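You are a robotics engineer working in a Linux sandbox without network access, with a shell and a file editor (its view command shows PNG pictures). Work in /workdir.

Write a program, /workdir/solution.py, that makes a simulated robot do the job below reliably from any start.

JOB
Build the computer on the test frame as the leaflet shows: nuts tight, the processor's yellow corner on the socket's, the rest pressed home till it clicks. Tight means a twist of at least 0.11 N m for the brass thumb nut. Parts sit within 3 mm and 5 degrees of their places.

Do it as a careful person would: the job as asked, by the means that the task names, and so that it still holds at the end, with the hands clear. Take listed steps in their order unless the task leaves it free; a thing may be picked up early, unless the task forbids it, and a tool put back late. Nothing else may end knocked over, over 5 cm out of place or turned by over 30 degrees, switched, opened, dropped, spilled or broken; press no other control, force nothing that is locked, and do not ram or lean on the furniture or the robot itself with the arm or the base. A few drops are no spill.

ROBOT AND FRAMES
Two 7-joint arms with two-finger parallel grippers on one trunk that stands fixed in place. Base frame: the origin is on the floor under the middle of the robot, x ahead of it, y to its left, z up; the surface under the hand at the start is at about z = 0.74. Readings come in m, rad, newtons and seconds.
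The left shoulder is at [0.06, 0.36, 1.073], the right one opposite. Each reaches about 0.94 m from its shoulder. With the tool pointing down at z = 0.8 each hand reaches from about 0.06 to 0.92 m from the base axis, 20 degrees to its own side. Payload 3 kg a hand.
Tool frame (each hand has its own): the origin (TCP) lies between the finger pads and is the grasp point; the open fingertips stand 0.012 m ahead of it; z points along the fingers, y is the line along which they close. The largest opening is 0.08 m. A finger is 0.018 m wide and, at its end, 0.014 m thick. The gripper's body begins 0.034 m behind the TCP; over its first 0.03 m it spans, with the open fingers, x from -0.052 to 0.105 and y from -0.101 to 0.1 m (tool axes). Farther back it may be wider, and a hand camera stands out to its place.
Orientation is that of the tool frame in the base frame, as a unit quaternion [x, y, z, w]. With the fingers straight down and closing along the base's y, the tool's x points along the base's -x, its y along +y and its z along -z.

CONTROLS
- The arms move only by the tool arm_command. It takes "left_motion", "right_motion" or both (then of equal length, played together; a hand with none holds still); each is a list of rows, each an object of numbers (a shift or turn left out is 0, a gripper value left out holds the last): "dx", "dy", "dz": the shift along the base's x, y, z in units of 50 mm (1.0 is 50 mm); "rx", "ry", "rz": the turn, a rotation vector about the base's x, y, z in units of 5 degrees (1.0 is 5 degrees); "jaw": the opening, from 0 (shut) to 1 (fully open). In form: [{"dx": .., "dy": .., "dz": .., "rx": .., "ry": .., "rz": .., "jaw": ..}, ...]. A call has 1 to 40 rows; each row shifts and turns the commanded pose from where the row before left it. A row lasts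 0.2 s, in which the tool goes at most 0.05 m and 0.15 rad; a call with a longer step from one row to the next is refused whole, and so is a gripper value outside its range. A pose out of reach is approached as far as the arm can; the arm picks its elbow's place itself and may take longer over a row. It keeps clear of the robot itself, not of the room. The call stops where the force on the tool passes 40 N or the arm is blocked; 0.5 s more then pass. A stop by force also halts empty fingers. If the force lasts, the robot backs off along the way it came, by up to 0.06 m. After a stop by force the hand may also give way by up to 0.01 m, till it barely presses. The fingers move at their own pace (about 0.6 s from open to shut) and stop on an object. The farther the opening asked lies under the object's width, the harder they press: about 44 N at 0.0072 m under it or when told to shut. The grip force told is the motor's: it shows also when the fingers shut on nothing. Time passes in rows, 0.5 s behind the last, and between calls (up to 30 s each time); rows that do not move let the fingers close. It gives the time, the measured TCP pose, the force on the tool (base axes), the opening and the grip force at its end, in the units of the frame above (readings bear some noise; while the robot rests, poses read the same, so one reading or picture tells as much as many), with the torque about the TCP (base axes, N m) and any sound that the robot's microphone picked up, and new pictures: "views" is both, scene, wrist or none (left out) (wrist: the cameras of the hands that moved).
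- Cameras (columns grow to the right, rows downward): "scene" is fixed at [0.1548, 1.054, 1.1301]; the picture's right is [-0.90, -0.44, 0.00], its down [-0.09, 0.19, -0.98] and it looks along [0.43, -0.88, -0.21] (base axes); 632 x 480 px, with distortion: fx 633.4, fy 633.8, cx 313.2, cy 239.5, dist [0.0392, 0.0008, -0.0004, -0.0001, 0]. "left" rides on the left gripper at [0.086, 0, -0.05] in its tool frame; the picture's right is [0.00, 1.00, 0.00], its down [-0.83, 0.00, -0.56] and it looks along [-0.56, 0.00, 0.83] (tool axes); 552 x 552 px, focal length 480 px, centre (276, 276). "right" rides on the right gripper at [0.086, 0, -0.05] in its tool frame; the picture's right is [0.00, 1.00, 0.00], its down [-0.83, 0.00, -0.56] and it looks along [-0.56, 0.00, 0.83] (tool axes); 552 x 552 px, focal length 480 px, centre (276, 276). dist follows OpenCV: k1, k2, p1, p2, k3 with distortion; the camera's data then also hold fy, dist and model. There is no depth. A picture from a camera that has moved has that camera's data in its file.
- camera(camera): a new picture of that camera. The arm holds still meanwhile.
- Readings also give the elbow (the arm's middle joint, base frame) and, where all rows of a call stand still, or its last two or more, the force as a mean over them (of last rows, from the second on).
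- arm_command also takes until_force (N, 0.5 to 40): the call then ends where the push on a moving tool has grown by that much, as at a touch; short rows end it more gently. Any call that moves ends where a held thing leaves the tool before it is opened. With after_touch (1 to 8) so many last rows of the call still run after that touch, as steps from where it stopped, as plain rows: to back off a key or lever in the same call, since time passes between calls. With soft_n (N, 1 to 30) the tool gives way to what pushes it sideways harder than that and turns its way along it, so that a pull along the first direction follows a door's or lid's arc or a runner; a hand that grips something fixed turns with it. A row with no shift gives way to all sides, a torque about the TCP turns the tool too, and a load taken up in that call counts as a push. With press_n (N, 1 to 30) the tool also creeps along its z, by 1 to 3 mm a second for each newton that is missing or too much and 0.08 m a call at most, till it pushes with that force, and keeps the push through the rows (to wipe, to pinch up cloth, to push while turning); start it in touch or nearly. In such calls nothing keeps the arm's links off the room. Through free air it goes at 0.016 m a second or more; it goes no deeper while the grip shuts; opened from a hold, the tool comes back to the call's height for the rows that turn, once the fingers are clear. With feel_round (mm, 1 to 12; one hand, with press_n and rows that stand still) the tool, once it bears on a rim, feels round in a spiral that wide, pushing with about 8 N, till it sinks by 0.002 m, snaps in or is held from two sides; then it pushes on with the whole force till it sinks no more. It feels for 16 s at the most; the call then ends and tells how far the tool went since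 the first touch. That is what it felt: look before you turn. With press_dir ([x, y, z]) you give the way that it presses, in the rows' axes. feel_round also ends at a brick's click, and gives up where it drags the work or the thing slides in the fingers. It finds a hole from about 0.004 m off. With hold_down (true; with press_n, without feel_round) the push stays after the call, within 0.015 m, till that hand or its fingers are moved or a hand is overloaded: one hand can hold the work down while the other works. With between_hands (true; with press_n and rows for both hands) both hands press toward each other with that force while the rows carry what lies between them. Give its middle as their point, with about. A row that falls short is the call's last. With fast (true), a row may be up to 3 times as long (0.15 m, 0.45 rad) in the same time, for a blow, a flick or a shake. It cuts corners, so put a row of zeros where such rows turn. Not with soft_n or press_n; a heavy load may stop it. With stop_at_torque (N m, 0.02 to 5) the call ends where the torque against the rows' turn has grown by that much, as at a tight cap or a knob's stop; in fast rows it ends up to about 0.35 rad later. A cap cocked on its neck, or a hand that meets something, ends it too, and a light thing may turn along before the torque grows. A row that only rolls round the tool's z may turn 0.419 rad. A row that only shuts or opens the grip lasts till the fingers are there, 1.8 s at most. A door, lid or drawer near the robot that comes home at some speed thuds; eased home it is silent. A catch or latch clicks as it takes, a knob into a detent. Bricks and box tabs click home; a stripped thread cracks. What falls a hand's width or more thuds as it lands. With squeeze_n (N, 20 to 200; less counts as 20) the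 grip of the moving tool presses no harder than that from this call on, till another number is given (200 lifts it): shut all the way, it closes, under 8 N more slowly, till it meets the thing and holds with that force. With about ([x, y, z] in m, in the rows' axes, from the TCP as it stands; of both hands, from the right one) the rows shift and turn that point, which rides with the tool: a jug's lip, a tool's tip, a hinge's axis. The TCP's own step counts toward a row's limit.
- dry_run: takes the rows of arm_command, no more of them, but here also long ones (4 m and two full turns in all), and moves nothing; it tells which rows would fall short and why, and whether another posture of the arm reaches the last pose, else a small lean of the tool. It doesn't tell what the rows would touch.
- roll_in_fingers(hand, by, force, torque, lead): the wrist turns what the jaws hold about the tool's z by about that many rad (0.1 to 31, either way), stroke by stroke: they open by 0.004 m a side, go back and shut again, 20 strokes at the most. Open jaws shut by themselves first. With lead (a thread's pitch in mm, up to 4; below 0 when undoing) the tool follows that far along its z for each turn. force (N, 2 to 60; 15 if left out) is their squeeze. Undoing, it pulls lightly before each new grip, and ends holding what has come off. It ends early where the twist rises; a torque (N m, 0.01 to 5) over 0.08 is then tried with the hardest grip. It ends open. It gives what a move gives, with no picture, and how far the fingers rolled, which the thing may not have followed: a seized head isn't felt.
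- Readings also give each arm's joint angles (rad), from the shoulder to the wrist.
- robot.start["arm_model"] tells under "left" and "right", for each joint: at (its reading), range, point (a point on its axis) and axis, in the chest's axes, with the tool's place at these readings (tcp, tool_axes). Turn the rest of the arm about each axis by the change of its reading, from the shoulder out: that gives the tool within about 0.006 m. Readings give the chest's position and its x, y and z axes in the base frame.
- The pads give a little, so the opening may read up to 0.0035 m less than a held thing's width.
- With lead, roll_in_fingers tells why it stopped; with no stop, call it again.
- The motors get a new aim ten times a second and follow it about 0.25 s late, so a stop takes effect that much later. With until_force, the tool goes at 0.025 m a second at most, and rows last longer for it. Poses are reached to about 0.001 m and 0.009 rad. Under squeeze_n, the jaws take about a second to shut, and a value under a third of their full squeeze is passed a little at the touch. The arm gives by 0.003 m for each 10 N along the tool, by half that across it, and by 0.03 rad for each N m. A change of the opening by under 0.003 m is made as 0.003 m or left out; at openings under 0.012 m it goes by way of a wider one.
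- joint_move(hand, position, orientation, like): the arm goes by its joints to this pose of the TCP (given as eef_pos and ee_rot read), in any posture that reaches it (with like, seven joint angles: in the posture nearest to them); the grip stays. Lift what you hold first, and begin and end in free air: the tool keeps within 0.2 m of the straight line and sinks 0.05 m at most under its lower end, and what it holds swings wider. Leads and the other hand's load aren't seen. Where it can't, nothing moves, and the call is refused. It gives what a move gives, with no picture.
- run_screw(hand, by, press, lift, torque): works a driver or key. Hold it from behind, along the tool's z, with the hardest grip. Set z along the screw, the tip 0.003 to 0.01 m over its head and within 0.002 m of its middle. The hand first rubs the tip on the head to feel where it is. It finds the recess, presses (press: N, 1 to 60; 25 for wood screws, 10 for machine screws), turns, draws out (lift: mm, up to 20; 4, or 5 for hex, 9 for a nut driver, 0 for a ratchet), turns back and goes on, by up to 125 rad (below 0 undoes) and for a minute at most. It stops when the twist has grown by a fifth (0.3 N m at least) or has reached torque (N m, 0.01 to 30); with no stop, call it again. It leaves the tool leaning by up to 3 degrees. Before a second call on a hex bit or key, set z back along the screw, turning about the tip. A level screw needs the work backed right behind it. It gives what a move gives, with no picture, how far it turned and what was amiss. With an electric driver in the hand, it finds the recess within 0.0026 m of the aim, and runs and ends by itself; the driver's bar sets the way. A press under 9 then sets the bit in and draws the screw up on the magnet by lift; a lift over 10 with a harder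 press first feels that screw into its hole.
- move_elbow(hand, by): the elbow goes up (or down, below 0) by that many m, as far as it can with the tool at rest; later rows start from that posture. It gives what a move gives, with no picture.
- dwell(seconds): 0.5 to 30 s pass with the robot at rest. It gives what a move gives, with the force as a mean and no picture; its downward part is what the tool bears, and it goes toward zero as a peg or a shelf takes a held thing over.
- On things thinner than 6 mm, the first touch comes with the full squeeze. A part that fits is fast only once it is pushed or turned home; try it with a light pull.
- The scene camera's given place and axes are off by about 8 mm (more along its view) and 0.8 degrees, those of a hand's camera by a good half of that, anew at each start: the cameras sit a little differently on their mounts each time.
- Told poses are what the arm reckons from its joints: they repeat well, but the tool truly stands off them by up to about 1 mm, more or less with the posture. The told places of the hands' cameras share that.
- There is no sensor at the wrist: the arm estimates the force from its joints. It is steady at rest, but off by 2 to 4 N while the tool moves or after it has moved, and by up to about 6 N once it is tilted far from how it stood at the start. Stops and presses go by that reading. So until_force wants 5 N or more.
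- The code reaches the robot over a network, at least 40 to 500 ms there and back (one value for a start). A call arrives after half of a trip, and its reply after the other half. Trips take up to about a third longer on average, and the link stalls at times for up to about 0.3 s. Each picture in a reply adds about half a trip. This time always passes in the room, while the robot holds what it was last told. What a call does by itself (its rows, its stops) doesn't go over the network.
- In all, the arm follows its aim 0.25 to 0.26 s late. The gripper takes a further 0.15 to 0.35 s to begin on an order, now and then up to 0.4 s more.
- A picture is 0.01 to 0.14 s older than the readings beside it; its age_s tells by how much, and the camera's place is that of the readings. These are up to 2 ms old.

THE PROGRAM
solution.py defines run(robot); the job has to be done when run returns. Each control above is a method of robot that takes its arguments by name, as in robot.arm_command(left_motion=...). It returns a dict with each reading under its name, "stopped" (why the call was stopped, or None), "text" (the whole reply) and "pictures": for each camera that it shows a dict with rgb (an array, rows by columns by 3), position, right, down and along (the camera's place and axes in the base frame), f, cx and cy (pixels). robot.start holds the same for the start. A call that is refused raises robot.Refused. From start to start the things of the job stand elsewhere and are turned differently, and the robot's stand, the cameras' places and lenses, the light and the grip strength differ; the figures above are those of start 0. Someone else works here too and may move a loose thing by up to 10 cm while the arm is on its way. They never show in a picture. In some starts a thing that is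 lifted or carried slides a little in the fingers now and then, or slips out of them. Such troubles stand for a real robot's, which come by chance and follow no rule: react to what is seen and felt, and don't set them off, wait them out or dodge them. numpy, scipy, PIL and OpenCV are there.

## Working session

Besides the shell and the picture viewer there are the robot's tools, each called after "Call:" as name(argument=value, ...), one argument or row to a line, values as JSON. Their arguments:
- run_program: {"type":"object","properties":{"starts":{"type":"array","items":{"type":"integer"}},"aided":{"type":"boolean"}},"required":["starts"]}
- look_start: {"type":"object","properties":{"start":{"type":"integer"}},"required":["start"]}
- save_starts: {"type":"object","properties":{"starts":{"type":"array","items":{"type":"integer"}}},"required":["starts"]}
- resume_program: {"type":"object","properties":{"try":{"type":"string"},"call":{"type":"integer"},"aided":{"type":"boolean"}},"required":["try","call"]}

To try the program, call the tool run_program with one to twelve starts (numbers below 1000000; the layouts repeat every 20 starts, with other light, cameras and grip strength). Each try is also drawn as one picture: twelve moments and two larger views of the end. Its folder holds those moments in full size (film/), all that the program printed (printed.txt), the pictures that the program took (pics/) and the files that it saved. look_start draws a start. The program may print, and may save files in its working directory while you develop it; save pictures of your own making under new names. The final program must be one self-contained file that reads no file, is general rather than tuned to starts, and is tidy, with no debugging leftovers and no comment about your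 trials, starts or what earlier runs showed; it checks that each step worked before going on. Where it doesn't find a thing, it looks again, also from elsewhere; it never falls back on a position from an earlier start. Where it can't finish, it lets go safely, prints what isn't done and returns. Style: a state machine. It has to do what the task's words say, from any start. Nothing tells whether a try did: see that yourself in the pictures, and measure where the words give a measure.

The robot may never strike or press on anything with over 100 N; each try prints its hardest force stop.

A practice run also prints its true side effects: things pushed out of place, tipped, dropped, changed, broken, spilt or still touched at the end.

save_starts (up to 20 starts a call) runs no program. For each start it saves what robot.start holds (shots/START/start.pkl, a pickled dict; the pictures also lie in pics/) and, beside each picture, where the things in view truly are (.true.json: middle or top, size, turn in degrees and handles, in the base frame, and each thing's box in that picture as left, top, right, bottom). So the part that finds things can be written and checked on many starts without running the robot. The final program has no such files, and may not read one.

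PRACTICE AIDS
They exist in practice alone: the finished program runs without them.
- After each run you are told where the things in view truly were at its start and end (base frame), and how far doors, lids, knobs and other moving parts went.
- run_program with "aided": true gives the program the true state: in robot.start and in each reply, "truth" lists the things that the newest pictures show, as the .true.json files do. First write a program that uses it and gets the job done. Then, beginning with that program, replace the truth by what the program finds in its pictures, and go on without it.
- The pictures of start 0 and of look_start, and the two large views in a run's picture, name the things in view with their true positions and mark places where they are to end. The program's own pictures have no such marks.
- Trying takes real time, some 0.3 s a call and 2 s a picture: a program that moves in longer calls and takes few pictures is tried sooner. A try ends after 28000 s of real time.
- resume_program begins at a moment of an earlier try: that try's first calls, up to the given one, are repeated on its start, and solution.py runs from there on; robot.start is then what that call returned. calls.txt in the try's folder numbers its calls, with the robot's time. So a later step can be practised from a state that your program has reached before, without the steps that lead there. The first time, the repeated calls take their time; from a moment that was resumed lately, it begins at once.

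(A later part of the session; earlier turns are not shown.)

```bash
cd /workdir; cat src/35_detect.py src/40_motion.py
```

```text
def follow(thing, view, others):
    """Fits a thing near where it is believed to be, keeping its height and tilt, and scores how well it shows there."""
    fit, ray = Body(thing.shape, thing.pose), thing.middle - view.eye[:3, 3]
    search(fit, [view], level(9, 3) + sliding(ray, 7), spread(30, 30, 10, 0.4, 0.4, 30), others)
    score = fit.support * paintwork(fit, view, others)
    if fit.support < RECOGNISED or score < LIKELY:
        thing.score = 0.0
    else:
        thing.score, ray = max(thing.score, score * view.frames(fit.points).mean()), fit.middle - view.eye[:3, 3]
        shift = fit.middle - thing.middle + ray * (thing.middle[2] - fit.middle[2]) / ray[2]
        thing.pose = nudged(thing.pose, np.r_[shift, 0, 0, difference(fit.pose, thing.pose)[5]])
    return thing.score


def paintwork(body, view, others):
    """How well the worst of the body's colours shows where it should."""
    shares = []
    for colour, points in body.shape.paint.items():
        points = apply(body.pose, points)
        points = points[view.sees(points, [body, *others])]
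        if len(points) > 2:
            shares.append(sample(view.colours[colour], view.project(points)).mean())
    return min(1.0, 1.25 * min(shares, default=0.0))


def scan(shape, rest, span, view, reach=1.0):
    """Scores each level place and yaw of a resting shape on a grid under the camera, and yields scores and poses, best first."""
    eye, size = view.eye[:3, 3], Body(shape, rest).radius
    rays = np.c_[(np.array(CORNERS + [(0, 0)]) * view.mount.size / 2) / view.mount.focal, np.ones(5)] @ view.eye[:3, :3].T
    ground = eye + rays * np.clip((rest[2, 3] - eye[2]) / np.minimum(rays[:, 2:], -0.1), 0, 0.9)
    ground = np.clip(ground, ground[-1] - reach, ground[-1] + reach)
    pixel = np.linalg.norm(ground[-1] - eye) / view.mount.focal
    cell = max(1.5 * pixel, size / 28)
    margin = int(np.linalg.norm(shape.points, axis=1).max() / cell) + 2
    corner = ground[:, :2].min(0) - margin * cell
    columns, rows = (np.ptp(ground[:, :2], axis=0) / cell).astype(int)

    @lru_cache(None)
    def spread_out(channel):
        image = view.colours[channel - SLANTS] if channel >= SLANTS else view.slants[channel]
        width = int(cell / pixel / 2 + 0.7) * 2 + 1
        return cv2.dilate((image * 255).astype(np.uint8), np.ones((width, width), np.uint8))

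    @lru_cache(None)
    def layer(channel, level):
        lens = np.array([[view.mount.focal, 0, view.mount.centre[0]], [0, view.mount.focal, view.mount.centre[1]], [0, 0, 1]])
        plane = np.c_[np.eye(3)[:, :2] * cell, np.r_[corner, level * cell] - eye]
        return cv2.warpPerspective(spread_out(channel), lens @ view.eye[:3, :3].T @ plane, (columns + 2 * margin, rows + 2 * margin),
                                   flags=cv2.INTER_NEAREST | cv2.WARP_INVERSE_MAP, borderValue=70).astype(np.uint16)

    def average(channels, points):
        total = np.zeros((rows, columns), np.uint16)
        for channel, (x, y, z) in zip(channels, np.rint(points / cell).astype(int) + [margin, margin, 0]):
            total += layer(channel, z)[y:y + rows, x:x + columns]
        return total.astype(np.float32) / (255 * max(len(points), 1))

    few = np.random.default_rng(0).permutation(len(shape.points))[:120]
    painted = np.concatenate(list(shape.paint.values()))
    paints = np.concatenate([[SLANTS + colour] * len(points) for colour, points in shape.paint.items()])
    yaws = FACING_ROBOT + span * np.linspace(-0.5, 0.5, int(np.radians(span) * size / cell) + 1, endpoint=False)
    places = [pose(rotation=turn("z", yaw)) @ rest for yaw in yaws]
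    scores = np.zeros((len(places), rows, columns), np.float32)
    for k, place in enumerate(places):
        lookout = apply(inverse(place), eye - ground[-1] * [1, 1, 0])
        edges = few[~hidden(shape.points[few], lookout, shape.solids)][:60]
        normals = np.cross(shape.points[edges] - lookout, shape.tangents[edges]) @ place[:3, :3].T
        slants = np.rint(heading(normals.T) / 180 * SLANTS).astype(int) % SLANTS
        shown = ~hidden(painted, lookout, shape.solids)
        scores[k] = 0.7 * average(slants, apply(place, shape.points[edges])) + 0.3 * average(paints[shown], apply(place, painted[shown]))
    while scores.max() > 0.5:
        k, row, column = np.unravel_index(scores.argmax(), scores.shape)
        yield scores[k, row, column], shifted(places[k], [*corner + (margin + np.array([column, row])) * cell, 0])
        scores[np.arange(k - 4, k + 5) % len(places), max(row - 5, 0):row + 6, max(column - 5, 0):column + 6] = 0


def clash(thing, other):
    """Whether two things cannot both be where they seem to be."""
    if (thing.kind in TRAYS) != (other.kind in TRAYS) and (thing.kind in PARTS or other.kind in PARTS):
        return False
    return gaps(thing.shape.solids, thing.pose, other).min() < -2.5 * MM


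def detect(kind, view, table, others):
    """All that looks like a thing of that kind in the picture."""
    found = []
    for rest in kind.rests:
        span = 60 if kind is LEAFLET else 360 / kind.turns if rest[2, 2] > 0.9 else 360
        for _, place in islice(scan(kind.shape, raised(rest, table), span, view), 4 + 2 * len(kind.seats)):
            thing = Thing(kind, place)
            if follow(thing, view, others) and view.sees(thing.points).mean() > 0.7:
                found.append(thing)
    return found


def track_down(kind, views, heights, reach, others, hunches, places=1):
    """The best fits, in any pose and at so many places, of a part whose foot is at one of these heights, in pictures from several sides."""
    def rate(thing):
        painted = np.mean([paintwork(thing, view, others) for view in views])
        shown = np.mean([view.sees(thing.points, others).mean() for view in views])
        clear = all(gaps(thing.shape.solids, thing.pose, other).min() > -0.6 * thing.radius for other in others)
        new = all(gaps(np.zeros((1, 2, 3)), pose(thing.middle), other).min() > 2 * MM for other in others if other.shape is kind.shape)
        thing.score = thing.support * painted * min(shown / 0.7, 1) * clear * new

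    def merit(thing):
        """Of two fits that are better than chance, the one that explains more edges."""
        return thing.score + max(thing.score - 0.25, 0) * thing.evidence / max(thing.support, 0.25)

    def same(thing, other):
        x, _, z = np.diag(thing.pose[:3, :3].T @ other.pose[:3, :3])
        return np.linalg.norm(thing.middle - other.middle) < 3 * MM and z > 0.99 and (kind.turns > 1 or x > 0.9)

    def best(things, count):
        kept = []
        for thing in sorted(things, key=merit, reverse=True):
            rivals = [other for other in kept if np.linalg.norm(thing.middle - other.middle) < 0.03]
            if len(kept) < count and len(rivals) < count / places and not any(same(thing, other) for other in rivals):
                kept.append(thing)
        return kept

    things = []
    for rotation, height in product(kind.tumbles, heights):
        shape = kind.shape_at(pose(rotation=rotation))
        span = 360 / kind.turns if abs(rotation[2, 2]) > 0.99 else 360
        for _, place in islice(scan(shape, raised(resting(shape, rotation, 0), height), span, views[0], reach), 4 + 2 * len(kind.seats)):
            thing = Thing(kind, place)
            twists = np.linspace(-1, 1, 41)[:, None] * sliding(thing.middle - views[0].eye[:3, 3], 30)
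            scores = sum(edge_scores(thing, view, twists, limit=100) for view in views) / len(views)
            thing.pose, thing.support = nudged(place, twists[scores.argmax()]), scores.max()
            rate(thing)
            things.append(thing)
    for count, degrees in ((36, 0), (12, 15), (6, 8)):
        things = [Thing(kind, thing.pose) for thing in best(things, count) + list(hunches) * (not degrees)]
        for thing in things:
            if kind is NUT and 10 < tilt(thing.pose) < 170:
                thing.pose = unrolled(thing.pose)
            swings = [twist for axis in np.eye(3)[:2] for twist in turning(axis, degrees, thing.pose[:3, 3] - thing.middle)]
            search(thing, views, swings + sliding(thing.middle - views[0].eye[:3, 3], 6), kind.freedom, others, thing.pose[:3, :3], tries=1)
            adjust([thing], views, [kind.freedom], others, thing.pose[:3, :3], reaches=(5, 4, 3, 2, 1.5, 1.5))
            rate(thing)
    return best(things, 6)


def likeliest(things, wanted, certain=()):
    """The certain things, and the best-scored others that can be there with them, no more of each kind than wanted."""
    kept = list(certain)
    for thing in sorted(things, key=lambda thing: -thing.score):
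        if thing not in kept and sum(other.kind is thing.kind for other in kept) < wanted(thing.kind) and not any(clash(thing, other) for other in kept):
            kept.append(thing)
    return kept


# ---------------------------------------------------------------- arms

WRIST_TRAVEL = 152.0
ARM_LENGTH, WRIST_OFFSET, HAND_LENGTH = 0.712, 0.088, 0.2104
FOLDED, CRAMPED = 0.26, 0.31    # from shoulder to wrist: the least, and where the elbow has to swing in


class Arm:
    """One arm, moved to absolute poses, with what it holds."""

    def __init__(self, robot, side):
        self.robot, self.side = robot, side
        self.sign = 1 if side == "left" else -1
        self.shoulder = np.array(robot.start["arm_model"][side]["point"][0]) + robot.start["chest position"]
        self.clicked = self.calibrated = False
        self.load = self.hold = self.grip = self.likeness = None
        self.note(robot.start)
        self.aim, self.mount = self.pose, Mount(self.picture, self.pose)

    def note(self, reply):
        side = self.side
        self.pose = pose(reply[side + "_eef_pos"], Rotation.from_quat(reply[side + "_ee_rot"]).as_matrix())
        self.force, self.opening = np.array(reply[side + "_force"]), reply[side + "_grip_width"]
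        self.joints, self.elbow = np.array(reply[side + "_joint angles"]), np.array(reply[side + "_elbow"])
        self.text, self.stopped, self.picture = reply["text"], reply["stopped"], reply["pictures"].get(side)
        for sound in re.findall(r"snap|pop", " ".join(re.findall(r"heard:.*", self.text))):
            self.clicked = sound == "snap"
        if self.load:
            self.load.pose = self.pose @ self.grip

    def azimuth(self, tool):
        return heading(tool[:3, 3] - self.shoulder)

    def wrist(self, tool):
        """The yaw of a tool pose, counted from the middle of the wrist's travel."""
        return wrap(tool_yaw(tool) - self.azimuth(tool) + 45 * self.sign)

    def stretch(self, tool):
        """The share of the arm's length that a tool pose needs."""
        x, y, z = self.span(tool) @ tool[:3, :3]
        return np.hypot(np.hypot(x, y) - WRIST_OFFSET, z) / ARM_LENGTH

    def span(self, tool):
        """The way from the shoulder to the wrist."""
        return tool[:3, 3] - HAND_LENGTH * tool[:3, 2] - self.shoulder

    def cramped(self, tool):
        return np.linalg.norm(self.span(tool)[:2]) < CRAMPED

    def reaches(self, tool):
        x, y, _ = (0.27 * UP - 0.65 * self.span(tool)) @ tool[:3, :3]
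        rolls = [self.wrist(tool), self.wrist(tool) - 60 * self.sign * self.cramped(tool), wrap(heading([x, y]) + 45 * self.sign)]
        return np.linalg.norm(self.span(tool)) >= FOLDED and self.stretch(tool) < 1 and np.abs(rolls).max() < WRIST_TRAVEL

    def unfolded(self, tool):
        """The tool pose, moved out from the shoulder if the arm cannot fold up so far."""
        span = self.span(tool)
        scale = np.sqrt(max(FOLDED ** 2 - span[2] ** 2, 0)) / np.linalg.norm(span[:2])
        return shifted(tool, span * [1, 1, 0] * max(scale - 1, 0))

    def holds(self, width):
        return -4.5 * MM < self.opening - width < 2 * MM and self.opening > width / 3

    def play(self, path, jaw=None, **options):
        """Runs rows through these poses. False if the call ended early."""
        steps = []
        for start, goal in zip([self.aim] + path, path):
            twist = difference(goal, start)
            count = int(np.linalg.norm(twist[:3]) / 0.049) + 1
            row = dict(zip(("dx", "dy", "dz", "rx", "ry", "rz"), (twist / spread(50, 50, 50, 5, 5, 5) / count).tolist()))
            if jaw is not None:
                row["jaw"] = float(np.clip(jaw / FULL_OPENING, 0, 1))
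            steps += [(row, nudged(start, twist * (k + 1) / count)) for k in range(count)]
        for first in range(0, len(steps), 40):
            rows, places = zip(*steps[first:first + 40])
            self.note(self.robot.arm_command(**{self.side + "_motion": list(rows)}, **options))
            self.aim = places[-1]
            if self.stopped or "out of reach" in self.text:
                self.aim = self.pose
                return False
        if "press_n" in options:
            self.aim = self.pose
        elif np.linalg.norm(self.force) < 5 and not options:
            self.aim = shifted(self.aim, (self.pose[:3, 3] - self.aim[:3, 3]) / 2)
        return True

    def path(self, start, goals, step=0.04):
        """Straight ways through the goals, turning the way round that the wrist allows."""
        way = []
        for goal in goals:
            yaw = self.wrist(goal) - self.wrist(start) + wrap(self.azimuth(goal) - self.azimuth(start))
            rest = Rotation.from_matrix(turn("z", -yaw) @ goal[:3, :3] @ start[:3, :3].T).as_rotvec()
            shift = goal[:3, 3] - start[:3, 3]
            count = int(max(np.linalg.norm(shift) / step, (abs(np.radians(yaw)) + np.linalg.norm(rest)) / 0.14)) + 1
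            way += [pose(start[:3, 3] + shift * s, turn("z", yaw * s) @ spin(rest * s) @ start[:3, :3])
                    for s in np.arange(1, count + 1) / count] + [goal]
            start = goal
        return [self.unfolded(place) for place in way]

    def move(self, *goals, step=0.04, **options):
        if not self.play(self.path(self.aim, goals, step), **options):
            raise Trouble(f"the {self.side} hand was stopped on its way")

    def settle(self, goal, points=np.zeros((1, 3)), within=0.7 * MM):
        """Corrects the tool's pose till the points (in its frame) are where the goal has them."""
        goal = self.unfolded(goal)
        for _ in range(8):
            if np.linalg.norm((apply(goal, points) - apply(self.pose, points))[:, :2], axis=1).max() < within:
                break
            self.move(goal)

    def set_jaws(self, opening):
        self.play([self.aim], jaw=opening)

    def press(self, force, rows=12, **options):
        """Creeps down till the hand bears on something with that force."""
        self.play([self.aim] * rows, press_n=force, press_dir=[0, 0, -1], **options)

    def roll(self, angle, torque):
        """One stroke on a thumb nut: how far the fingers rolled, and whether they met the torque."""
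        self.note(self.robot.roll_in_fingers(hand=self.side, by=angle, force=15, torque=torque, lead=THREAD_LEAD))
        self.aim = self.pose
        rolled = re.search(r"fingers rolled: (-?[\d.]+)", self.text)
        return float(rolled[1]) if rolled else 0.0, "rose to the torque" in self.text

    def roll_to(self, goal):
        """Rolls the open hand round its own axis, then makes up the rest of the way."""
        angle = np.radians(self.wrist(self.aim) - self.wrist(goal))
        shares = np.linspace(0, 1, int(abs(angle) / 0.4) + 2)[1:]
        if not self.play([self.aim @ pose(rotation=spin(UP * angle * share)) for share in shares] + [goal, goal]):
            raise Trouble(f"the {self.side} hand was stopped on its way")

    def untwist(self, roomy):
        """Brings the upper arm back to its plain posture, or without room for that just the elbow back up."""
        if self.cramped(self.pose) or tilt(self.pose) < 130:
            return
        aside = turn("z", heading(self.span(self.pose)))[:, 1]
        if roomy and not -0.3 < self.joints[2] < 0.8:
            like = np.r_[-self.sign * np.radians(self.azimuth(self.pose)) - 0.3, self.joints[1], 0.3, self.joints[3], 0.2, self.joints[5:]]
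            quaternion = Rotation.from_matrix(self.aim[:3, :3]).as_quat()
            with suppress(self.robot.Refused):
                self.note(self.robot.joint_move(hand=self.side, position=self.aim[:3, 3].tolist(),
                                                orientation=quaternion.tolist(), like=like.tolist()))
                self.aim = self.pose
        elif abs((self.elbow - self.shoulder) @ aside) > 0.15:
            self.note(self.robot.move_elbow(hand=self.side, by=0.3))

    def look(self):
        self.note(self.robot.arm_command(**{self.side + "_motion": [{}]}, views="wrist"))
        return View(self.picture, self.pose, self.mount, self.opening)

    def viewpoint(self, target, distance, rotation, above=0.0):
        """The tool pose from which a point shows in the picture's middle, or so many degrees above it."""
        ray = self.mount.told[:3, :3] @ turn("x", above)[:, 2]
        return pose(target - rotation @ (self.mount.told[:3, 3] + distance * ray), rotation)
```

```bash
cd /workdir; cat src/50_bench.py
```

```text
# ---------------------------------------------------------------- the bench

TABLE_HEIGHT = 0.74
TABLE = Shape([box(500, 0, 3000, 3000, -50, 0)])
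UNEXPLORED = Shape([box(500, 0, 3000, 3000, -50, 290)])
TRAVEL_GAP = 12 * MM
ELBOW_ROOM = 0.38

Option = namedtuple("Option", "cost arm hold opening place")
NO_OPTION = Option(np.inf, None, None, None, None)
Plan = namedtuple("Plan", "pick meeting seating", defaults=[NO_OPTION] * 2)


def cheapest(options):
    return min(options, key=lambda option: option.cost, default=NO_OPTION)


def feasible(options):
    return sorted((option for option in options if option.cost < np.inf), key=lambda option: option.cost)


class Bench:
    """What is known to be on the table, and how the hands get about among it."""

    def __init__(self, robot):
        self.arms = [Arm(robot, side) for side in ("left", "right")]
        self.table, self.ground = TABLE_HEIGHT, UNEXPLORED
        self.things = []
        self.chance, self.whim = np.random.default_rng(0), 0.0

    def other(self, arm):
        return self.arms[arm is self.arms[0]]

    def all(self, kind):
        return [thing for thing in self.things if thing.kind is kind]

    def sure(self, kind):
        return [thing for thing in self.all(kind) if thing.score >= SURE]

    def forget(self, thing):
        self.things = [other for other in self.things if other is not thing]

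    def without(self, thing, *instead):
        """The bench as it would be with a thing gone or replaced."""
        bench = copy(self)
        bench.things = [other for other in self.things if other is not thing] + list(instead)
        return bench

    def around(self, arm, *without):
        """Everything but this arm's hand, its load and the things named."""
        other = self.other(arm)
        return [Body(hand_shape(other.opening), other.pose)] + [thing for thing in self.things if thing not in (arm.load, *without)]

    def fixed(self, *without):
        """The table and what is on it, but for the things named."""
        return [Body(self.ground, pose(UP * self.table))] + [thing for thing in self.things if thing not in without]

    def room(self, arm, tool, opening=None):
        """The least gap round the hand and its load at a tool pose."""
        moving = [(hand_shape(max(arm.opening, opening or 0)).solids, tool)]
        if arm.load:
            moving.append((arm.load.shape.solids, tool @ arm.grip))
        bodies = self.around(arm)[:1] + self.fixed(arm.load)
        return min(gaps(*solids, body).min() for body in bodies for solids in moving)

    # ------------------------------------------------------------ choosing holds

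    def option(self, arm, hold, place, part, giver=()):
        """The best opening for the fingers round the part if it stands at place, and how awkward that is."""
        tool = place @ hold.pose
        if tool[2, 2] > -0.7 or not arm.reaches(tool):
            return NO_OPTION
        widest = hand_shape(FULL_OPENING).solids
        bodies = [body for body in [*self.fixed(part), *giver] if gaps(widest, tool, body, UP * 0.06).min() < 0.04]
        cost = hold.cost + 0.1 * (arm.wrist(tool) / WRIST_TRAVEL) ** 4 + 0.3 * arm.stretch(tool) ** 12
        across, unseen = -arm.sign * tool[1, 3] - 0.15, apply(inverse(hold.pose), part.shape.points)[:, 0].max() - 0.07
        cost += 0.2 * arm.cramped(tool) + 3 * max(across, 0) + 10 * max(unseen, 0) + self.whim * self.chance.random()
        options = []
        for margin in np.array([6, 4, 2.5, 1.6]) * MM:
            opening = min(hold.width + 2 * margin, FULL_OPENING)
            room = [gaps(hand_shape(opening).solids, tool, body, way_out(tool) * 0.06) for body in bodies]
            options.append(Option(cost + crowding(np.concatenate(room + [[margin, margin]])), arm, hold, opening, place))
        return cheapest(options)

    def seating(self, held, part, seat):
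        """The best of the part's like turns on its seat, sooner the one that it has."""
        options = []
        for k in range(part.kind.turns):
            option = self.option(held.arm, held.hold, seat @ offset(yaw=360 * k / part.kind.turns), part)
            if option.cost < np.inf:
                options.append(option._replace(cost=option.cost + abs(difference(option.place, held.place)[5]) / 15))
        return cheapest(options)

    def direct(self, pick, part, seat):
        return Plan(pick, seating=self.seating(pick, part, seat))

    def relayed(self, pick, part, seat):
        """The plan in which the part, held from its side, is shown about upright to the other hand."""
        giver, taker, options = pick.arm, self.other(pick.arm), []
        rise = 90 - tilt(pick.hold.pose)
        if rise < -25:
            return Plan(pick)
        rotation = turn("z", -90 * giver.sign) @ turn("y", max(rise - 15, 0)) @ turn("z", -heading(pick.hold.pose[:3, 2]))
        for shift in product((-0.04, -0.1), (0.0, 0.08, 0.16, -0.08), (0.2, 0.25)):
            place = pose(seat[:3, 3] * [1, 1, 0] + UP * self.table + shift, rotation)
            hand = Body(hand_shape(pick.hold.width), place @ pick.hold.pose)
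            if giver.reaches(hand.pose) and giver.stretch(hand.pose) < 0.95:
                if all(gaps(hand.shape.solids, hand.pose, body).min() > 0.025 for body in self.fixed(part)):
                    options += [self.option(taker, hold, place, part, [hand]) for hold in part.kind.holds]
            if cheapest(options).cost < 1 + pick.hold.cost:
                break
        for meeting in feasible(options)[:8]:
            seating = self.seating(meeting, part, seat)
            if seating.cost < np.inf:
                return Plan(pick, meeting, seating._replace(cost=meeting.cost + seating.cost))
        return Plan(pick)

    def picks(self, part, holds):
        return feasible([self.option(arm, hold, part.pose, part) for arm in self.arms for hold in holds])

    def plan(self, part, seat):
        """How best to pick the part up and get it onto its seat without laying it down; None if there is no such way."""
        def ways():
            yield self.direct, part.kind.holds
            yield self.relayed, part.kind.holds
            yield self.relayed, part.kind.giving_holds * int(tilt(part.pose) > 30)

        for planner, holds in ways():
            plans = (planner(pick, part, seat) for pick in self.picks(part, holds))
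            plans = list(islice((plan for plan in plans if plan.seating.arm), 10))
            if plans:
                return min(plans, key=lambda plan: plan.pick.cost + plan.seating.cost)
        return None

    def lifting(self, part):
        """The plan just to pick the part up, however it lies; None if no hand can get at it."""
        kind = part.kind
        picks = self.picks(part, kind.holds) or self.picks(part, kind.any_holds) or self.picks(part, kind.skew_holds)
        return Plan(picks[0]) if picks else None

    def clearing(self, part, seat):
        """What to take elsewhere, and how, to get to a plan: a thing in the way, else the part itself, else what is next to it."""
        near = [thing for thing in self.things if thing.kind in PARTS and thing is not part and thing.score]
        near = sorted(near, key=lambda thing: gaps(part.shape.solids, part.pose, thing).min())[:3]
        blockers = [thing for thing in near if thing.kind not in SLOTTED and self.without(thing).plan(part, seat)]
        for thing in blockers + [part] + near:
            if plan := self.lifting(thing):
                return thing, plan
        raise Trouble(f"no hand can get at the {part.kind.name}")

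    def free_place(self, arm, part, seat):
        """A roomy place in a tray for the held part to lie flat: if may be, one from which it can get to the seat."""
        options, bodies, held = [], self.fixed(part), part.pose[:3, :3]
        for tray, yaw, askew in product(self.all(BOARD_TRAY) + self.all(PARTS_TRAY), (0, 90, -90), (False, True)):
            rest = resting(part.shape, turn("z", yaw) @ (held if askew else squared(held)))
            for x, y in product(np.arange(-90, 91, 30), np.arange(-110, 111, 27.5)):
                place = shifted(rest, (tray.pose @ offset(x, y))[:3, 3])
                room = [gaps(part.shape.solids, raised(place, 2 * MM), body, UP * 0.1) for body in bodies]
                cost = crowding(np.concatenate(room) / 5) + max(either.stretch(place @ arm.hold.pose) for either in self.arms) ** 8
                if cost < np.inf:
                    option = self.option(arm, arm.hold, place, part)
                    options.append(option._replace(cost=option.cost + cost + abs(yaw) / 900 + 10 * askew))
        for option in feasible(options)[:30] * (seat is not None):
            laid = Thing(part.kind, option.place)
            if self.without(part, laid).plan(laid, seat):
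                return option
        return cheapest(options)

    # ------------------------------------------------------------ getting about

    def carry(self, arm, goal, opening=None):
        """Takes the hand, with what it holds, up, across and down to the goal, as low as is safe."""
        start = arm.aim
        low, high = sorted((start[2, 3], goal[2, 3]))
        for height, detour in product([*high + np.arange(0, 0.36, 0.01), *np.arange(high, low, -0.03)[1:], low], (0.0, 0.12)):
            up, over = raised(start, max(height - start[2, 3], 0)), raised(goal, height - goal[2, 3])
            across = [shifted(up, [-detour, 0, 0]), shifted(over, [-detour, 0, 0])] * (detour > 0) + [over]
            if all(arm.stretch(p) < 1 and self.room(arm, p, opening) > TRAVEL_GAP for p in [up] + arm.path(up, across)):
                if opening is not None and height > start[2, 3]:
                    arm.move(up)
                    up = arm.aim
                arm.move(up, *across, goal, jaw=opening)
                return arm.untwist(not arm.load and self.room(arm, goal) > 0.07)
        raise Trouble(f"there is no free way for the {arm.side} hand")

    def above(self, arm, tool, opening=None):
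        """The tool pose, or the nearest above it with room all round."""
        for height in np.arange(0, 0.2, 0.005):
            if self.room(arm, raised(tool, height), opening) > TRAVEL_GAP:
                return raised(tool, height)
        raise Trouble(f"there is no room for the {arm.side} hand")

    def park(self, arm, beside):
        """Takes the hand off to its own side of a place, unless it is there."""
        if (arm.pose[1, 3] - beside[1]) * arm.sign < ELBOW_ROOM:
            spot = [np.clip(beside[0], 0.42, 0.5), beside[1] + (ELBOW_ROOM + 0.04) * arm.sign, self.table + 0.24]
            self.carry(arm, self.above(arm, pose(spot, facing(0))))

    def make_way(self, arm, target):
        """Gets the other hand, if it is empty, out of this one's way to the target."""
        if not self.other(arm).load:
            self.park(self.other(arm), target)

    def travel(self, arm, tool, opening=None):
        """Takes the hand to the tool pose, or as near above it as there is room; close to the shoulder, from farther out."""
        self.make_way(arm, tool[:3, 3])
        if arm.cramped(tool) and not arm.load and (arm.joints[2] < -0.3 or not arm.cramped(arm.pose) and apart(tool, arm.pose) > 0.15):
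            porch = np.r_[arm.shoulder[:2], self.table + 0.22] + turn("z", arm.azimuth(tool))[:, 0] * (CRAMPED + 0.07)
            self.carry(arm, self.above(arm, pose(porch, facing(tool_yaw(tool))), opening), opening)
        self.carry(arm, self.above(arm, tool, opening), opening)

    def vantage(self, arm, target, distance, yaw=0.0, lean=34.0):
        """The free pose in easy reach, most like the one asked for, from which the camera looks at the target."""
        self.make_way(arm, target)
        turns = product((0, 30, -30, 60, -60, 90, -90, 135, -135, 180), (0, -12, -24, -36, -48), (1, 0.85, 1.2))
        for swing, tip, scale in sorted(turns, key=lambda t: abs(t[0]) / 60 - t[1] / 12 + 8 * abs(t[2] - 1)):
            tool = arm.viewpoint(target, distance * scale, facing(yaw + swing, lean + tip))
            if arm.reaches(tool) and 0.31 < arm.stretch(tool) < 0.97 and self.room(arm, tool, FULL_OPENING) > 2 * TRAVEL_GAP:
                return tool
        return None
```

```bash
cd /workdir; sed -n 1,290p src/60_job.py
```

```text
# ---------------------------------------------------------------- the job

ATTEMPTS = 10
SURVEY_SPOTS = [(0.48, 0.25), (0.48, -0.05), (0.48, -0.38), (0.72, 0.0), (0.7, 0.3), (0.7, -0.35), (0.4, 0.55), (0.4, -0.62)]
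CALIBRATION_VIEWS = [(0.0, 0, 30, 0.28), (0.06, 0, 0, 0.25), (-0.06, 0, 0, 0.25), (0.0, 60, 10, 0.22),
                     (0.0, 0, 0, 0.17), (0.0, -55, 10, 0.22), (0.0, -110, 15, 0.25)]
RING = [(0, 0.16, 0), (0, -0.16, 0), (-0.14, 0, 0), (0.14, 0, 0)]
RUN_TORQUE, SNUG_TORQUE = 0.14, 0.2
PUSH_LIMIT = 34.0


class Job:
    """The state machine: each state is a method that returns the next state."""

    def __init__(self, robot):
        self.robot, self.bench = robot, Bench(robot)
        self.todo = [(kind, seat) for kind in PARTS for seat in kind.seats]
        self.base = self.part = self.arm = self.plan = self.on_base = self.origin = self.last_seen = None
        self.attempts, self.fast, self.base_views = 0, False, []
        self.trouble = self.failed = None
        self.upset = set()

    def run(self):
        state = State.SURVEY
        while state is not State.END:
            try:
                state = getattr(self, state.name.lower())()
            except (Trouble, self.robot.Refused) as trouble:
                self.trouble, self.failed = trouble, state
                self.attempts += 1
                state = State.END if state is State.FINISH else State.RECOVER if self.attempts <= ATTEMPTS + 2 else State.FINISH
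        self.report()

    @property
    def seat(self):
        return self.base.pose @ self.todo[0][1]

    # ------------------------------------------------------------ looking

    def wanted(self, kind):
        """How many loose things of that kind there are."""
        return sum(kind is other for other, _ in self.todo) or int(kind in FURNITURE)

    def take_stock(self, view, arm, kinds):
        """Follows the known things in a picture, and seeks those that are gone and the doubtful ones of these kinds."""
        bench, kinds = self.bench, list(kinds)
        for thing in bench.things:
            others = bench.around(arm, thing)
            if view.sees(thing.points, others).mean() > 0.7 and not follow(thing, view, others):
                kinds.append(thing.kind)
                self.upset.add(thing.kind)
        for kind in dict.fromkeys(kinds):
            others = bench.around(arm, *[thing for thing in bench.things if thing.score < SURE])
            if self.base and kind is self.base.kind:
                for found in likeliest(detect(kind, view, bench.table, others), lambda kind: 1):
                    self.base.pose, self.base.score = found.pose, found.score
            elif kind in TRAYS or len(bench.sure(kind)) < self.wanted(kind):
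                certain = [thing for thing in bench.things if thing is self.base or thing.kind in FURNITURE and kind in PARTS]
                bench.things = likeliest(bench.things + detect(kind, view, bench.table, others), self.wanted, certain)

    def overlook(self, target, distance, kinds, lean=34.0, arm=None):
        """Takes stock of a spot with the hand that is nearer to it, and tells which that was."""
        bench = self.bench
        for arm in [arm] if arm else sorted(bench.arms, key=lambda arm: np.linalg.norm(arm.shoulder - target)):
            tool = bench.vantage(arm, target, distance, lean=lean)
            if tool is not None:
                bench.travel(arm, tool, FULL_OPENING)
                self.take_stock(arm.look(), arm, kinds)
                return arm
        return None

    def look_round(self, arm, target, distance):
        """Pictures of a spot from three sides."""
        views = []
        for yaw, lean in ((0, 28), (20, 8), (-20, 8)):
            tool = self.bench.vantage(arm, target, distance, yaw, lean)
            if tool is not None:
                self.bench.travel(arm, tool, FULL_OPENING)
                views.append(arm.look())
        return views

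    def seek(self, kind, spot):
        """The part if it is near that spot: at a glance while nothing has upset its kind, else by a hunt."""
        bench = self.bench
        arm = self.overlook(spot, 0.32, [kind])
        near = sorted((thing for thing in bench.all(kind) if apart(thing.pose, pose(spot)) < 0.17), key=lambda thing: apart(thing.pose, pose(spot)))
        sure = [thing for thing in near if thing.score >= SURE]
        if sure and (kind is BOARD or kind not in self.upset):
            return sure[0]
        if arm is None or kind is BOARD and not arm.calibrated:
            return None
        if not arm.calibrated:
            self.calibrate(arm)
        return self.hunt(arm, kind, spot, near)

    def hunt(self, arm, kind, spot, hunches):
        """Looks round a spot for a part that may lie anyhow and on anything, then closely at the likeliest finds."""
        bench, far = self.bench, self.look_round(arm, spot, 0.3)
        built_in = [Thing(kind, self.base.pose @ seat) for seat in kind.seats[:-self.wanted(kind)]]
        others = bench.around(arm, *hunches) + built_in
        finds = track_down(kind, far, bench.table + np.array([3, 27, 60]) * MM, 0.15, others, hunches, 3) if far else []
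        finds.sort(key=lambda find: 0.5 * apart(find.pose, pose(spot)) - find.score)
        for _ in range(3):
            if not finds or finds[0].score < LIKELY:
                break
            find = finds[0]
            alike = [other for other in finds if np.linalg.norm(other.middle - find.middle) < 0.03]
            finds = [other for other in finds if other not in alike]
            bench.things.append(find)
            views = self.look_round(arm, find.middle, 0.13 + 1.2 * find.radius)
            bench.forget(find)
            foot = apply(find.pose, box_corners(find.shape.solids))[..., 2].min()
            part = track_down(kind, views + far, [foot + 3 * MM], 0.03 + 1.5 * find.radius, others, alike)[0]
            if part.score >= FOUND:
                part.score = max(part.score, SURE)
                bench.things = likeliest(bench.things, self.wanted, [part] + [thing for thing in bench.things if thing.kind is not kind])
                return part
        return None

    def find_base(self):
        """Looks for the frame, with all that is on it, till it shows again."""
        for spot in [self.base.pose[:2, 3], *SURVEY_SPOTS]:
            if not self.base.score:
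                self.overlook(np.r_[spot, self.bench.table], 0.42, [self.base.kind])
        if not self.base.score:
            raise Trouble("the test frame is not to be found")

    def calibrate(self, arm):
        """Learns how the hand's camera sits from pictures of the mainboard."""
        bench = self.bench
        board = self.base if self.base.kind is not FRAME else bench.all(BOARD)[0]
        views = []
        for aside, yaw, lean, distance in CALIBRATION_VIEWS:
            tool = bench.vantage(arm, board.pose[:3, 3] + [0, aside, 0], distance, yaw * arm.sign, lean)
            if tool is not None:
                bench.travel(arm, tool, FULL_OPENING)
                views.append(arm.look())
        if not calibrate(board, views):
            board.score = 0.0
            raise Trouble("the mainboard is not where it was")
        arm.calibrated = True
        for leaflet in bench.all(LEAFLET) * (not bench.other(arm).calibrated):
            self.overlook(leaflet.middle, 0.5, [], lean=0, arm=arm)

    def measure_base(self, arm, tool):
        """Measures the frame or board from two sides, with the hand turned as at the tool pose."""
        bench, yaw, self.base_views = self.bench, tool_yaw(tool), []
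        bare = self.base.kind is FRAME
        middle = self.base.pose[:3, 3] if bare else (self.base.pose[:3, 3] + self.seat[:3, 3]) / 2
        for aside in (-0.05, 0.05):
            place = bench.vantage(arm, middle + turn("z", yaw)[:, 1] * aside, 0.27 if bare else 0.22, yaw, lean=12)
            if place is not None:
                bench.travel(arm, place, FULL_OPENING)
                self.base_views.append(arm.look())
        self.locate_base(arm, self.base_views, level(14, 3))

    def examine(self, arm, thing, tool, opening):
        """Measures a thing from above and a little aside, then from where the hand comes down to the tool pose."""
        bench = self.bench
        over = arm.viewpoint(thing.middle, 0.11 + 1.2 * thing.radius, tool[:3, :3], max(20 - 450 * thing.radius, 0))
        bench.make_way(arm, tool[:3, 3])
        others = bench.around(arm, thing)

        def merit(place):
            seen = Sight(place, arm.mount, opening).sees(thing.points, [thing, *others]).mean()
            return arm.reaches(place), seen + 5 * min(bench.room(arm, place, opening), 2 * TRAVEL_GAP)

        bench.travel(arm, max((shifted(over, aside * tool[:3, 1]) for aside in (-0.045, 0.045)), key=merit), opening)
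        views = [arm.look()]
        ray = thing.middle - views[0].eye[:3, 3]
        search(thing, views, level(7, 6) + sliding(ray, 4), spread(30, 30, 3, 0.2, 0.2, 30), others)
        if thing.support < RECOGNISED / 2:
            raise Trouble(f"the {thing.kind.name} is not where it was")
        bench.travel(arm, shifted(tool, way_out(tool) * 0.045), opening)
        views.append(arm.look())
        search(thing, views, sliding(ray, 12), UNTILTED, others)
        search(thing, views, level(5, 0.5), UNTILTED, others)
        tilted = Body(thing.shape, thing.pose)
        adjust([tilted], views, [thing.kind.freedom], others, thing.pose[:3, :3], reaches=(6, 5, 4, 3, 2, 1.5, 1.5))
        if tilted.support > thing.support + 0.05:
            thing.pose, thing.support, thing.weakest = tilted.pose, tilted.support, tilted.weakest
        if thing.weakest < 0.7 * RECOGNISED:
            raise Trouble(f"the {thing.kind.name} is not where it was")
        return views

    def watch_load(self, arm):
        """Takes a picture, and notes it if the held part has slid in the fingers."""
        view, part = arm.look(), arm.load
        if not arm.holds(arm.hold.width):
            raise Trouble(f"the {part.kind.name} has slipped out")
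        view.load = slid(Body(arm.likeness, part.pose), view)
        if view.load.support < RECOGNISED / 3:
            raise Trouble(f"the {part.kind.name} lies askew in the fingers")
        part.pose, arm.grip = view.load.pose, inverse(view.tool) @ view.load.pose
        return view

    def locate_base(self, arm, views, ranges):
        base, others = Body(self.base.shape, self.base.pose), self.bench.around(arm, self.base)
        if not views or search(base, views, ranges, STANDING, others) < RECOGNISED or base.weakest < RECOGNISED / 2:
            self.base.score = 0.0
            raise Trouble("the test frame is not where it was")
        self.base.pose = levelled(base.pose)

    # ------------------------------------------------------------ handling

    def grasp(self, option):
        """Closes the fingers on the part and works out how it sits in them."""
        arm, hold, part = option.arm, option.hold, self.part
        self.examine(arm, part, part.pose @ hold.pose, option.opening)
        tool = part.pose @ hold.pose
        arm.move(shifted(tool, way_out(tool) * 0.035))
        arm.settle(shifted(tool, way_out(tool) * 0.035))
        if arm.play(arm.path(arm.aim, [tool], 0.005), until_force=7):
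            arm.settle(tool)
        elif np.linalg.norm(difference(tool, arm.pose)[:3]) > 2 * MM:
            raise Trouble(f"the fingers met something on their way to the {part.kind.name}")
        arm.set_jaws(0)
        view = arm.look()
        if not hold.square:
            hold = hold._replace(width=max(arm.opening, 2 * MM) + MM)
        if not arm.holds(hold.width):
            raise Trouble(f"the fingers did not get the {part.kind.name}")
        felt = difference(inverse(view.tool) @ part.pose @ hold.pose, np.eye(4)) * [1, 0, 1, 0, 1, 0]
        seen = Body(part.shape, view.tool @ nudged(np.eye(4), felt) @ inverse(hold.pose))
        adjust([seen], [view], [CLAMPED], axes=view.tool[:3, :3])
        felt += difference(inverse(view.tool) @ seen.pose @ hold.pose, np.eye(4)) * [0, 1, 0, 1, 0, 1]
        arm.load, arm.hold, arm.grip = part, hold, nudged(np.eye(4), felt) @ inverse(hold.pose)
        part.pose = view.tool @ arm.grip
        arm.likeness, self.arm = view.likeness(part), arm

    def release(self, arm, opening, way=None):
        """Opens the fingers and draws them off."""
        arm.load = None
        arm.set_jaws(opening)
        way = way_out(arm.pose) if way is None else way
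        arm.move(shifted(arm.aim, way * 0.035), step=0.01)

    def free_arc(self, arm, place, opening):
        """The highest yaw and the width (rad) of the widest arc through which the hand can roll."""
        yaws = arm.azimuth(place) - 45 * arm.sign + np.arange(-WRIST_TRAVEL + 7, WRIST_TRAVEL, 5)
        bodies = self.bench.fixed(self.part)
        runs, run = [], 0
        for yaw in yaws:
            tool = pose(place[:3, 3], facing(yaw))
            room = [gaps(hand_shape(opening).solids, tool, b).min() - 7 * MM * (b in self.bench.all(LEAFLET)) for b in bodies]
            run = run + 1 if min(room) > 0.5 * MM else 0
            runs.append((min(run - 1, 44) * 5, -abs(arm.wrist(tool) - 110), yaw))
        width, _, yaw = max(runs)
        if width < 20:
            raise Trouble("there is no room to turn the nut")
        return yaw, np.radians(width)

    def onward(self):
        """What is to be done next with the part in the hand."""
        if self.arm is self.plan.seating.arm:
            return State.INSERT
        return State.HAND_OVER if self.plan.meeting.arm else State.SET_ASIDE

    # ------------------------------------------------------------ states

    def survey(self):
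        """Finds the frame and the trays from high up, then the leaflet behind them and the parts in the trays."""
        bench = self.bench
        for spot in SURVEY_SPOTS:
            if not all(bench.sure(kind) for kind in (FRAME, *TRAYS)):
                self.overlook(np.r_[spot, bench.table], 0.5, (FRAME, *TRAYS), lean=20)
        if not bench.all(FRAME):
            raise Trouble("the test frame is not to be found")
        self.base = bench.all(FRAME)[0]
        for aside in (0, 0.15, -0.15):
            if not bench.sure(LEAFLET):
                self.overlook(self.base.pose[:3, 3] + [0.27, aside, 0.13], 0.5, [LEAFLET], lean=0)
        for tray, kinds in ((PARTS_TRAY, PARTS[2:]), (BOARD_TRAY, PARTS[:2])):
            for thing in bench.all(tray):
                thing.score = 0.0
                self.overlook(thing.pose[:3, 3], 0.4, [tray, *kinds])
        bench.ground, self.upset = TABLE, set()
        return State.CHOOSE

    def choose(self):
        """Ticks off the step that is done and takes up the next."""
        bench = self.bench
        if self.part:
            kind, seat = self.todo.pop(0)
            bench.forget(self.part)
            if kind is BOARD:
                shape, self.base.pose = joined(BOARD.shape, FRAME.shape, inverse(seat)), levelled(self.part.pose)
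            else:
```

```bash
cd /workdir; sed -n 291,540p src/60_job.py
```

```text
                shape = joined(self.base.shape, kind.shape, seat)
            self.base.shape, self.base.kind = shape, replace(BOARD, name="computer", shape=shape, support=0, seats=())
        self.part = self.last_seen = self.origin = self.failed = None
        self.attempts, bench.whim = 0, 0.0
        return State.FIND if self.todo else State.FINISH

    def find(self):
        """Looks for the step's part: where it was, round there, then all over the table."""
        bench, kind = self.bench, self.todo[0][0]
        if self.part and self.part.kind is kind:
            self.last_seen = self.part.middle
        self.part, self.fast = None, False
        spots = [thing.middle for thing in sorted(bench.all(kind), key=lambda thing: apart(thing.pose, self.seat))]
        if self.last_seen is not None:
            spots = [self.last_seen, *spots, *self.last_seen + np.array(RING)]
        spots += [thing.pose[:3, 3] for thing in bench.all(BOARD_TRAY) + bench.all(PARTS_TRAY) + [self.base]]
        self.part = next(filter(None, (self.seek(kind, np.r_[spot[:2], bench.table + 0.01]) for spot in spots + SURVEY_SPOTS)), None)
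        if self.part is None:
            self.attempts += ATTEMPTS // 2
            raise Trouble(f"the {kind.name} is not to be found")
        if kind is not BOARD or self.origin is None or apart(self.part.pose, self.base.pose) > 0.19:
            self.find_base()
        return State.PICK

    def pick(self):
        """Plans the part's way onto its seat and picks it up, or first what is in that way."""
        bench, part = self.bench, self.part
        if self.origin is not None and apart(part.pose, self.seat) < 3 * MM and tilt(part.pose) < 12:
            if part.kind is NUT:
                part.pose = raised(self.seat, 4 * MM)
                return State.SCREW
            if self.failed is State.INSERT:
                return State.INSPECT
        self.plan = bench.plan(part, self.seat) if self.base.score else bench.lifting(part)
        if self.plan is None:
            self.part, self.plan = bench.clearing(part, self.seat)
        pick, _, seating = self.plan
        for arm in filter(None, (pick.arm, seating.arm)):
            if not arm.calibrated:
                self.calibrate(arm)
                return State.FIND
        if seating.arm:
            self.on_base = inverse(self.base.pose) @ seating.place
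            self.measure_base(seating.arm, seating.place @ seating.hold.pose)
        bench.make_way(pick.arm, self.seat[:3, 3])
        self.grasp(pick)
        if self.origin is None and self.part is part:
            self.origin = part.pose
        pick.arm.move(raised(pick.arm.aim, 0.02), step=0.005)
        return self.onward()

    def hand_over(self):
        """Shows a part that has toppled about upright to the other hand, which takes it from above."""
        bench, giver = self.bench, self.arm
        goal = self.plan.meeting.place @ inverse(giver.grip)
        bench.travel(giver, pose(goal[:3, 3], facing(tool_yaw(goal))))
        bench.travel(giver, goal)
        self.watch_load(giver)
        self.part.shape = self.part.kind.shape
        self.grasp(self.plan.meeting)
        self.release(giver, giver.hold.width + 10 * MM, -giver.pose[:3, 2])
        giver.move(shifted(giver.aim, -0.2 * giver.pose[:3, 2] * [1, 1, 0]))
        bench.park(giver, self.seat[:3, 3])
        return State.INSERT

    def set_aside(self):
        """Lays the held part down: where it came from, or else where the hands can get at it better."""
        bench, arm, part, option = self.bench, self.arm, self.part, NO_OPTION
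        if self.origin is not None and (self.plan.seating.arm or part.kind is BOARD):
            option = bench.option(arm, arm.hold, self.origin, part)
        if option.cost == np.inf:
            option = bench.free_place(arm, part, self.seat if part.kind is self.todo[0][0] else None)
        if option.cost == np.inf:
            raise Trouble(f"there is no place to lay the {part.kind.name} down")
        goal = raised(option.place @ inverse(arm.grip), 0.015)
        bench.travel(arm, goal)
        arm.move(goal, step=0.005, until_force=7)
        arm.settle(goal)
        arm.press(5)
        self.release(arm, option.opening)
        self.upset.add(part.kind)
        self.attempts += 1
        return State.FIND if self.attempts <= ATTEMPTS else State.FINISH

    def insert(self):
        """Lowers the held part into its socket, feeling for it if need be, and lets go."""
        bench, arm, part = self.bench, self.arm, self.part
        kind = part.kind

        def goal(height):
            return raised(self.base.pose @ self.on_base @ inverse(arm.grip), height * MM)

        def height():
            return (part.pose[2, 3] - self.seat[2, 3]) / MM

        bench.travel(arm, goal(kind.rim + 45))
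        self.watch_load(arm)
        arm.move(goal(kind.rim + 14), step=0.005, until_force=7)
        near = self.watch_load(arm)
        if kind is not BOARD:
            self.locate_base(arm, self.base_views + [near], level(1, 0.2))
        hover, force = (kind.rim + 8, 16) if kind in SLOTTED else (kind.rim + 5, 8)
        arm.move(goal(hover))
        arm.settle(goal(hover), apply(arm.grip, part.shape.points[::5]), 0.35 * MM)
        arm.clicked = False
        arm.press(5)
        if kind in SLOTTED and height() < kind.rim + 2:
            arm.press(force)
        if height() > max(kind.rim - 3, 3.2) and not arm.clicked:
            arm.press(force, rows=3, feel_round=min(2 + self.attempts, 4))
        if height() > max(kind.rim - 1.5, 3.2) and not arm.clicked:
            raise Trouble(f"the {kind.name} does not go in")
        self.fast = arm.clicked
        self.release(arm, self.plan.seating.opening)
        return State.INSPECT

    def inspect(self):
        """Checks by eye that the part is in its socket, and at the end that it is right down."""
        bench, arm, part = self.bench, self.arm, self.part
        kind = part.kind
        swings = (0,) if self.failed is not State.INSPECT else (90, -90, 45, -45)
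        tools = [pose(part.middle + UP * 0.015, facing(tool_yaw(arm.pose) + swing)) for swing in swings]
        views = self.examine(arm, part, max(tools, key=lambda tool: min(bench.room(arm, raised(tool, 0.045)), TRAVEL_GAP) * arm.reaches(tool)), FULL_OPENING)
        if kind is not BOARD:
            self.locate_base(arm, views, level(3, 1))
        error = inverse(self.seat) @ part.pose
        askew = 0 if kind is NUT else abs(wrap(heading(error[:3, 0]), 360 / kind.turns))
        home = self.fast or kind.fixing is State.CHOOSE
        leeway = 2 if kind.fixing is State.PUSH else 1
        if np.linalg.norm(error[:2, 3]) > 2.5 * MM * leeway or askew > 4 or tilt(error) > (2.5 * leeway if home else 6):
            raise Trouble(f"the {kind.name} sits askew")
        if error[2, 3] > (1.4 * leeway if home else kind.rim + 1.5) * MM:
            raise Trouble(f"the {kind.name} sits too high")
        return State.CHOOSE if home else kind.fixing

    def screw(self):
        """Runs the nut down stroke by stroke till the torque rises, then snugs it."""
        arm, opening, rolled = self.arm, 25 * MM, 0.0
        centre, lowest = self.part.pose[:3, 3] + UP * NUT_HOLD, self.seat[2, 3] + NUT_HOLD
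        yaw, arc = self.free_arc(arm, raised(self.seat, NUT_HOLD), opening)
        self.bench.travel(arm, pose(centre + UP * 0.03, facing(yaw)), opening)
        arm.settle(pose(centre + UP * 0.03, facing(yaw)))
        arm.move(pose(centre, facing(yaw)), step=0.005, until_force=7)

        def stroke(angle, torque):
            """The hand gives way as it rolls, which tells where the nut's axis is."""
            arm.roll_to(pose(centre, facing(yaw)))
            before = arm.pose
            angle, tight = arm.roll(min(angle, arc), torque)
            swing = (arm.pose @ inverse(before))[:2]
            if np.trace(swing[:, :2]) < 0:
                axis = np.linalg.solve(np.eye(2) - swing[:, :2], arm.pose[:2, 3] - swing[:, :2] @ before[:2, 3])
                centre[:2] += 0.6 * (axis - centre[:2])
            centre[2] = max(centre[2] - angle / (2 * np.pi) * THREAD_LEAD * MM, lowest)
            return angle, tight

        while not self.fast and rolled < 70:
            angle, tight = stroke(arc, RUN_TORQUE)
            rolled += max(angle, 0.5)
            if tight:
                stroke(1.2, SNUG_TORQUE)
                self.fast = stroke(0.6, RUN_TORQUE)[1]
        self.release(arm, opening)
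        if not self.fast:
            raise Trouble("the thumb nut does not get tight")
        self.part.pose = self.seat
        return State.INSPECT

    def push(self):
        """Bears down on the part with shut fingertips, a little more each time, till it clicks."""
        bench, arm, part = self.bench, self.arm, self.part
        tips = raised(part.pose @ offset(*part.kind.top), 12 * MM)[:3, 3]
        lowest = self.seat[2, 3] + (part.kind.top[2] + 12 - 3) * MM
        tools = [pose(tips, facing(heading(self.base.pose[:3, 0]) + yaw)) for yaw in (0, 90, 180, 270)]

        def awkward(tool):
            room = [gaps(hand_shape(0).solids, raised(tool, -2 * MM), body, UP * 0.04) for body in bench.fixed(part)]
            return crowding(np.concatenate(room)) + abs(arm.wrist(tool) - arm.wrist(arm.pose)) / 900

        tool = min(filter(arm.reaches, tools), key=awkward)
        bench.travel(arm, raised(tool, 0.025), 0.0)
        arm.set_jaws(0)
        arm.move(raised(tool, 3 * MM), step=0.01)
        arm.settle(raised(tool, 3 * MM))
        for _ in range(30):
            going = arm.play([raised(arm.aim, -1.5 * MM)] * 2, views="none")
            if not going or arm.clicked or arm.force[2] > PUSH_LIMIT or arm.pose[2, 3] < lowest:
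                break
        part.pose = raised(part.pose, min(arm.pose[2, 3] - tips[2], 0))
        self.fast = arm.clicked
        arm.move(raised(arm.pose, 0.03))
        if not self.fast:
            raise Trouble(f"the {part.kind.name} does not click")
        return State.INSPECT

    def recover(self):
        """Gets the hands free, sees where things stand and decides where to take the step up again."""
        bench = self.bench
        bench.whim = min(0.2 * self.attempts, 1)
        if self.part:
            self.upset.add(self.part.kind)
        for arm in bench.arms:
            if arm.load and not arm.holds(arm.hold.width):
                bench.forget(arm.load)
                arm.load = None
            if bench.room(arm, arm.pose) < TRAVEL_GAP and tilt(arm.pose) > 130:
                if not arm.load:
                    arm.set_jaws(arm.opening + 8 * MM)
                arm.move(shifted(arm.aim, 0.04 * way_out(arm.aim)), step=0.01)
        holder = next((arm for arm in bench.arms if arm.load), None)
        if self.attempts > ATTEMPTS:
            return State.SET_ASIDE if holder and self.failed is not State.SET_ASIDE else State.FINISH
        if self.base is None:
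            return State.SURVEY
        if holder:
            return State.SET_ASIDE if self.attempts % 3 == 0 or not self.base.score else self.onward()
        again = self.failed is State.SCREW or self.failed in (State.PUSH, State.INSPECT) and self.attempts % 2
        if not self.fast and not again:
            return State.FIND
        self.overlook(self.base.pose[:3, 3], 0.38, [])
        self.find_base()
        if self.fast:
            self.part.pose = self.seat
        return State.CHOOSE if self.fast and self.attempts >= 3 else State.INSPECT

    def finish(self):
        """Lowers and lets go of anything still held, and takes both hands clear."""
        for arm in self.bench.arms:
            if arm.load:
                arm.play(arm.path(arm.aim, [raised(arm.aim, self.bench.table - arm.aim[2, 3])]), until_force=6)
                self.release(arm, arm.hold.width + 8 * MM)
        for arm in self.bench.arms * (self.base is not None):
            self.bench.park(arm, self.base.pose[:3, 3])
        return State.END

    def report(self):
        if self.todo:
            print(f"Not done: {', '.join(kind.name for kind, _ in self.todo)}. Last trouble: {self.trouble}.")
        else:
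            print("The computer is built.")


def run(robot):
    Job(robot).run()
```

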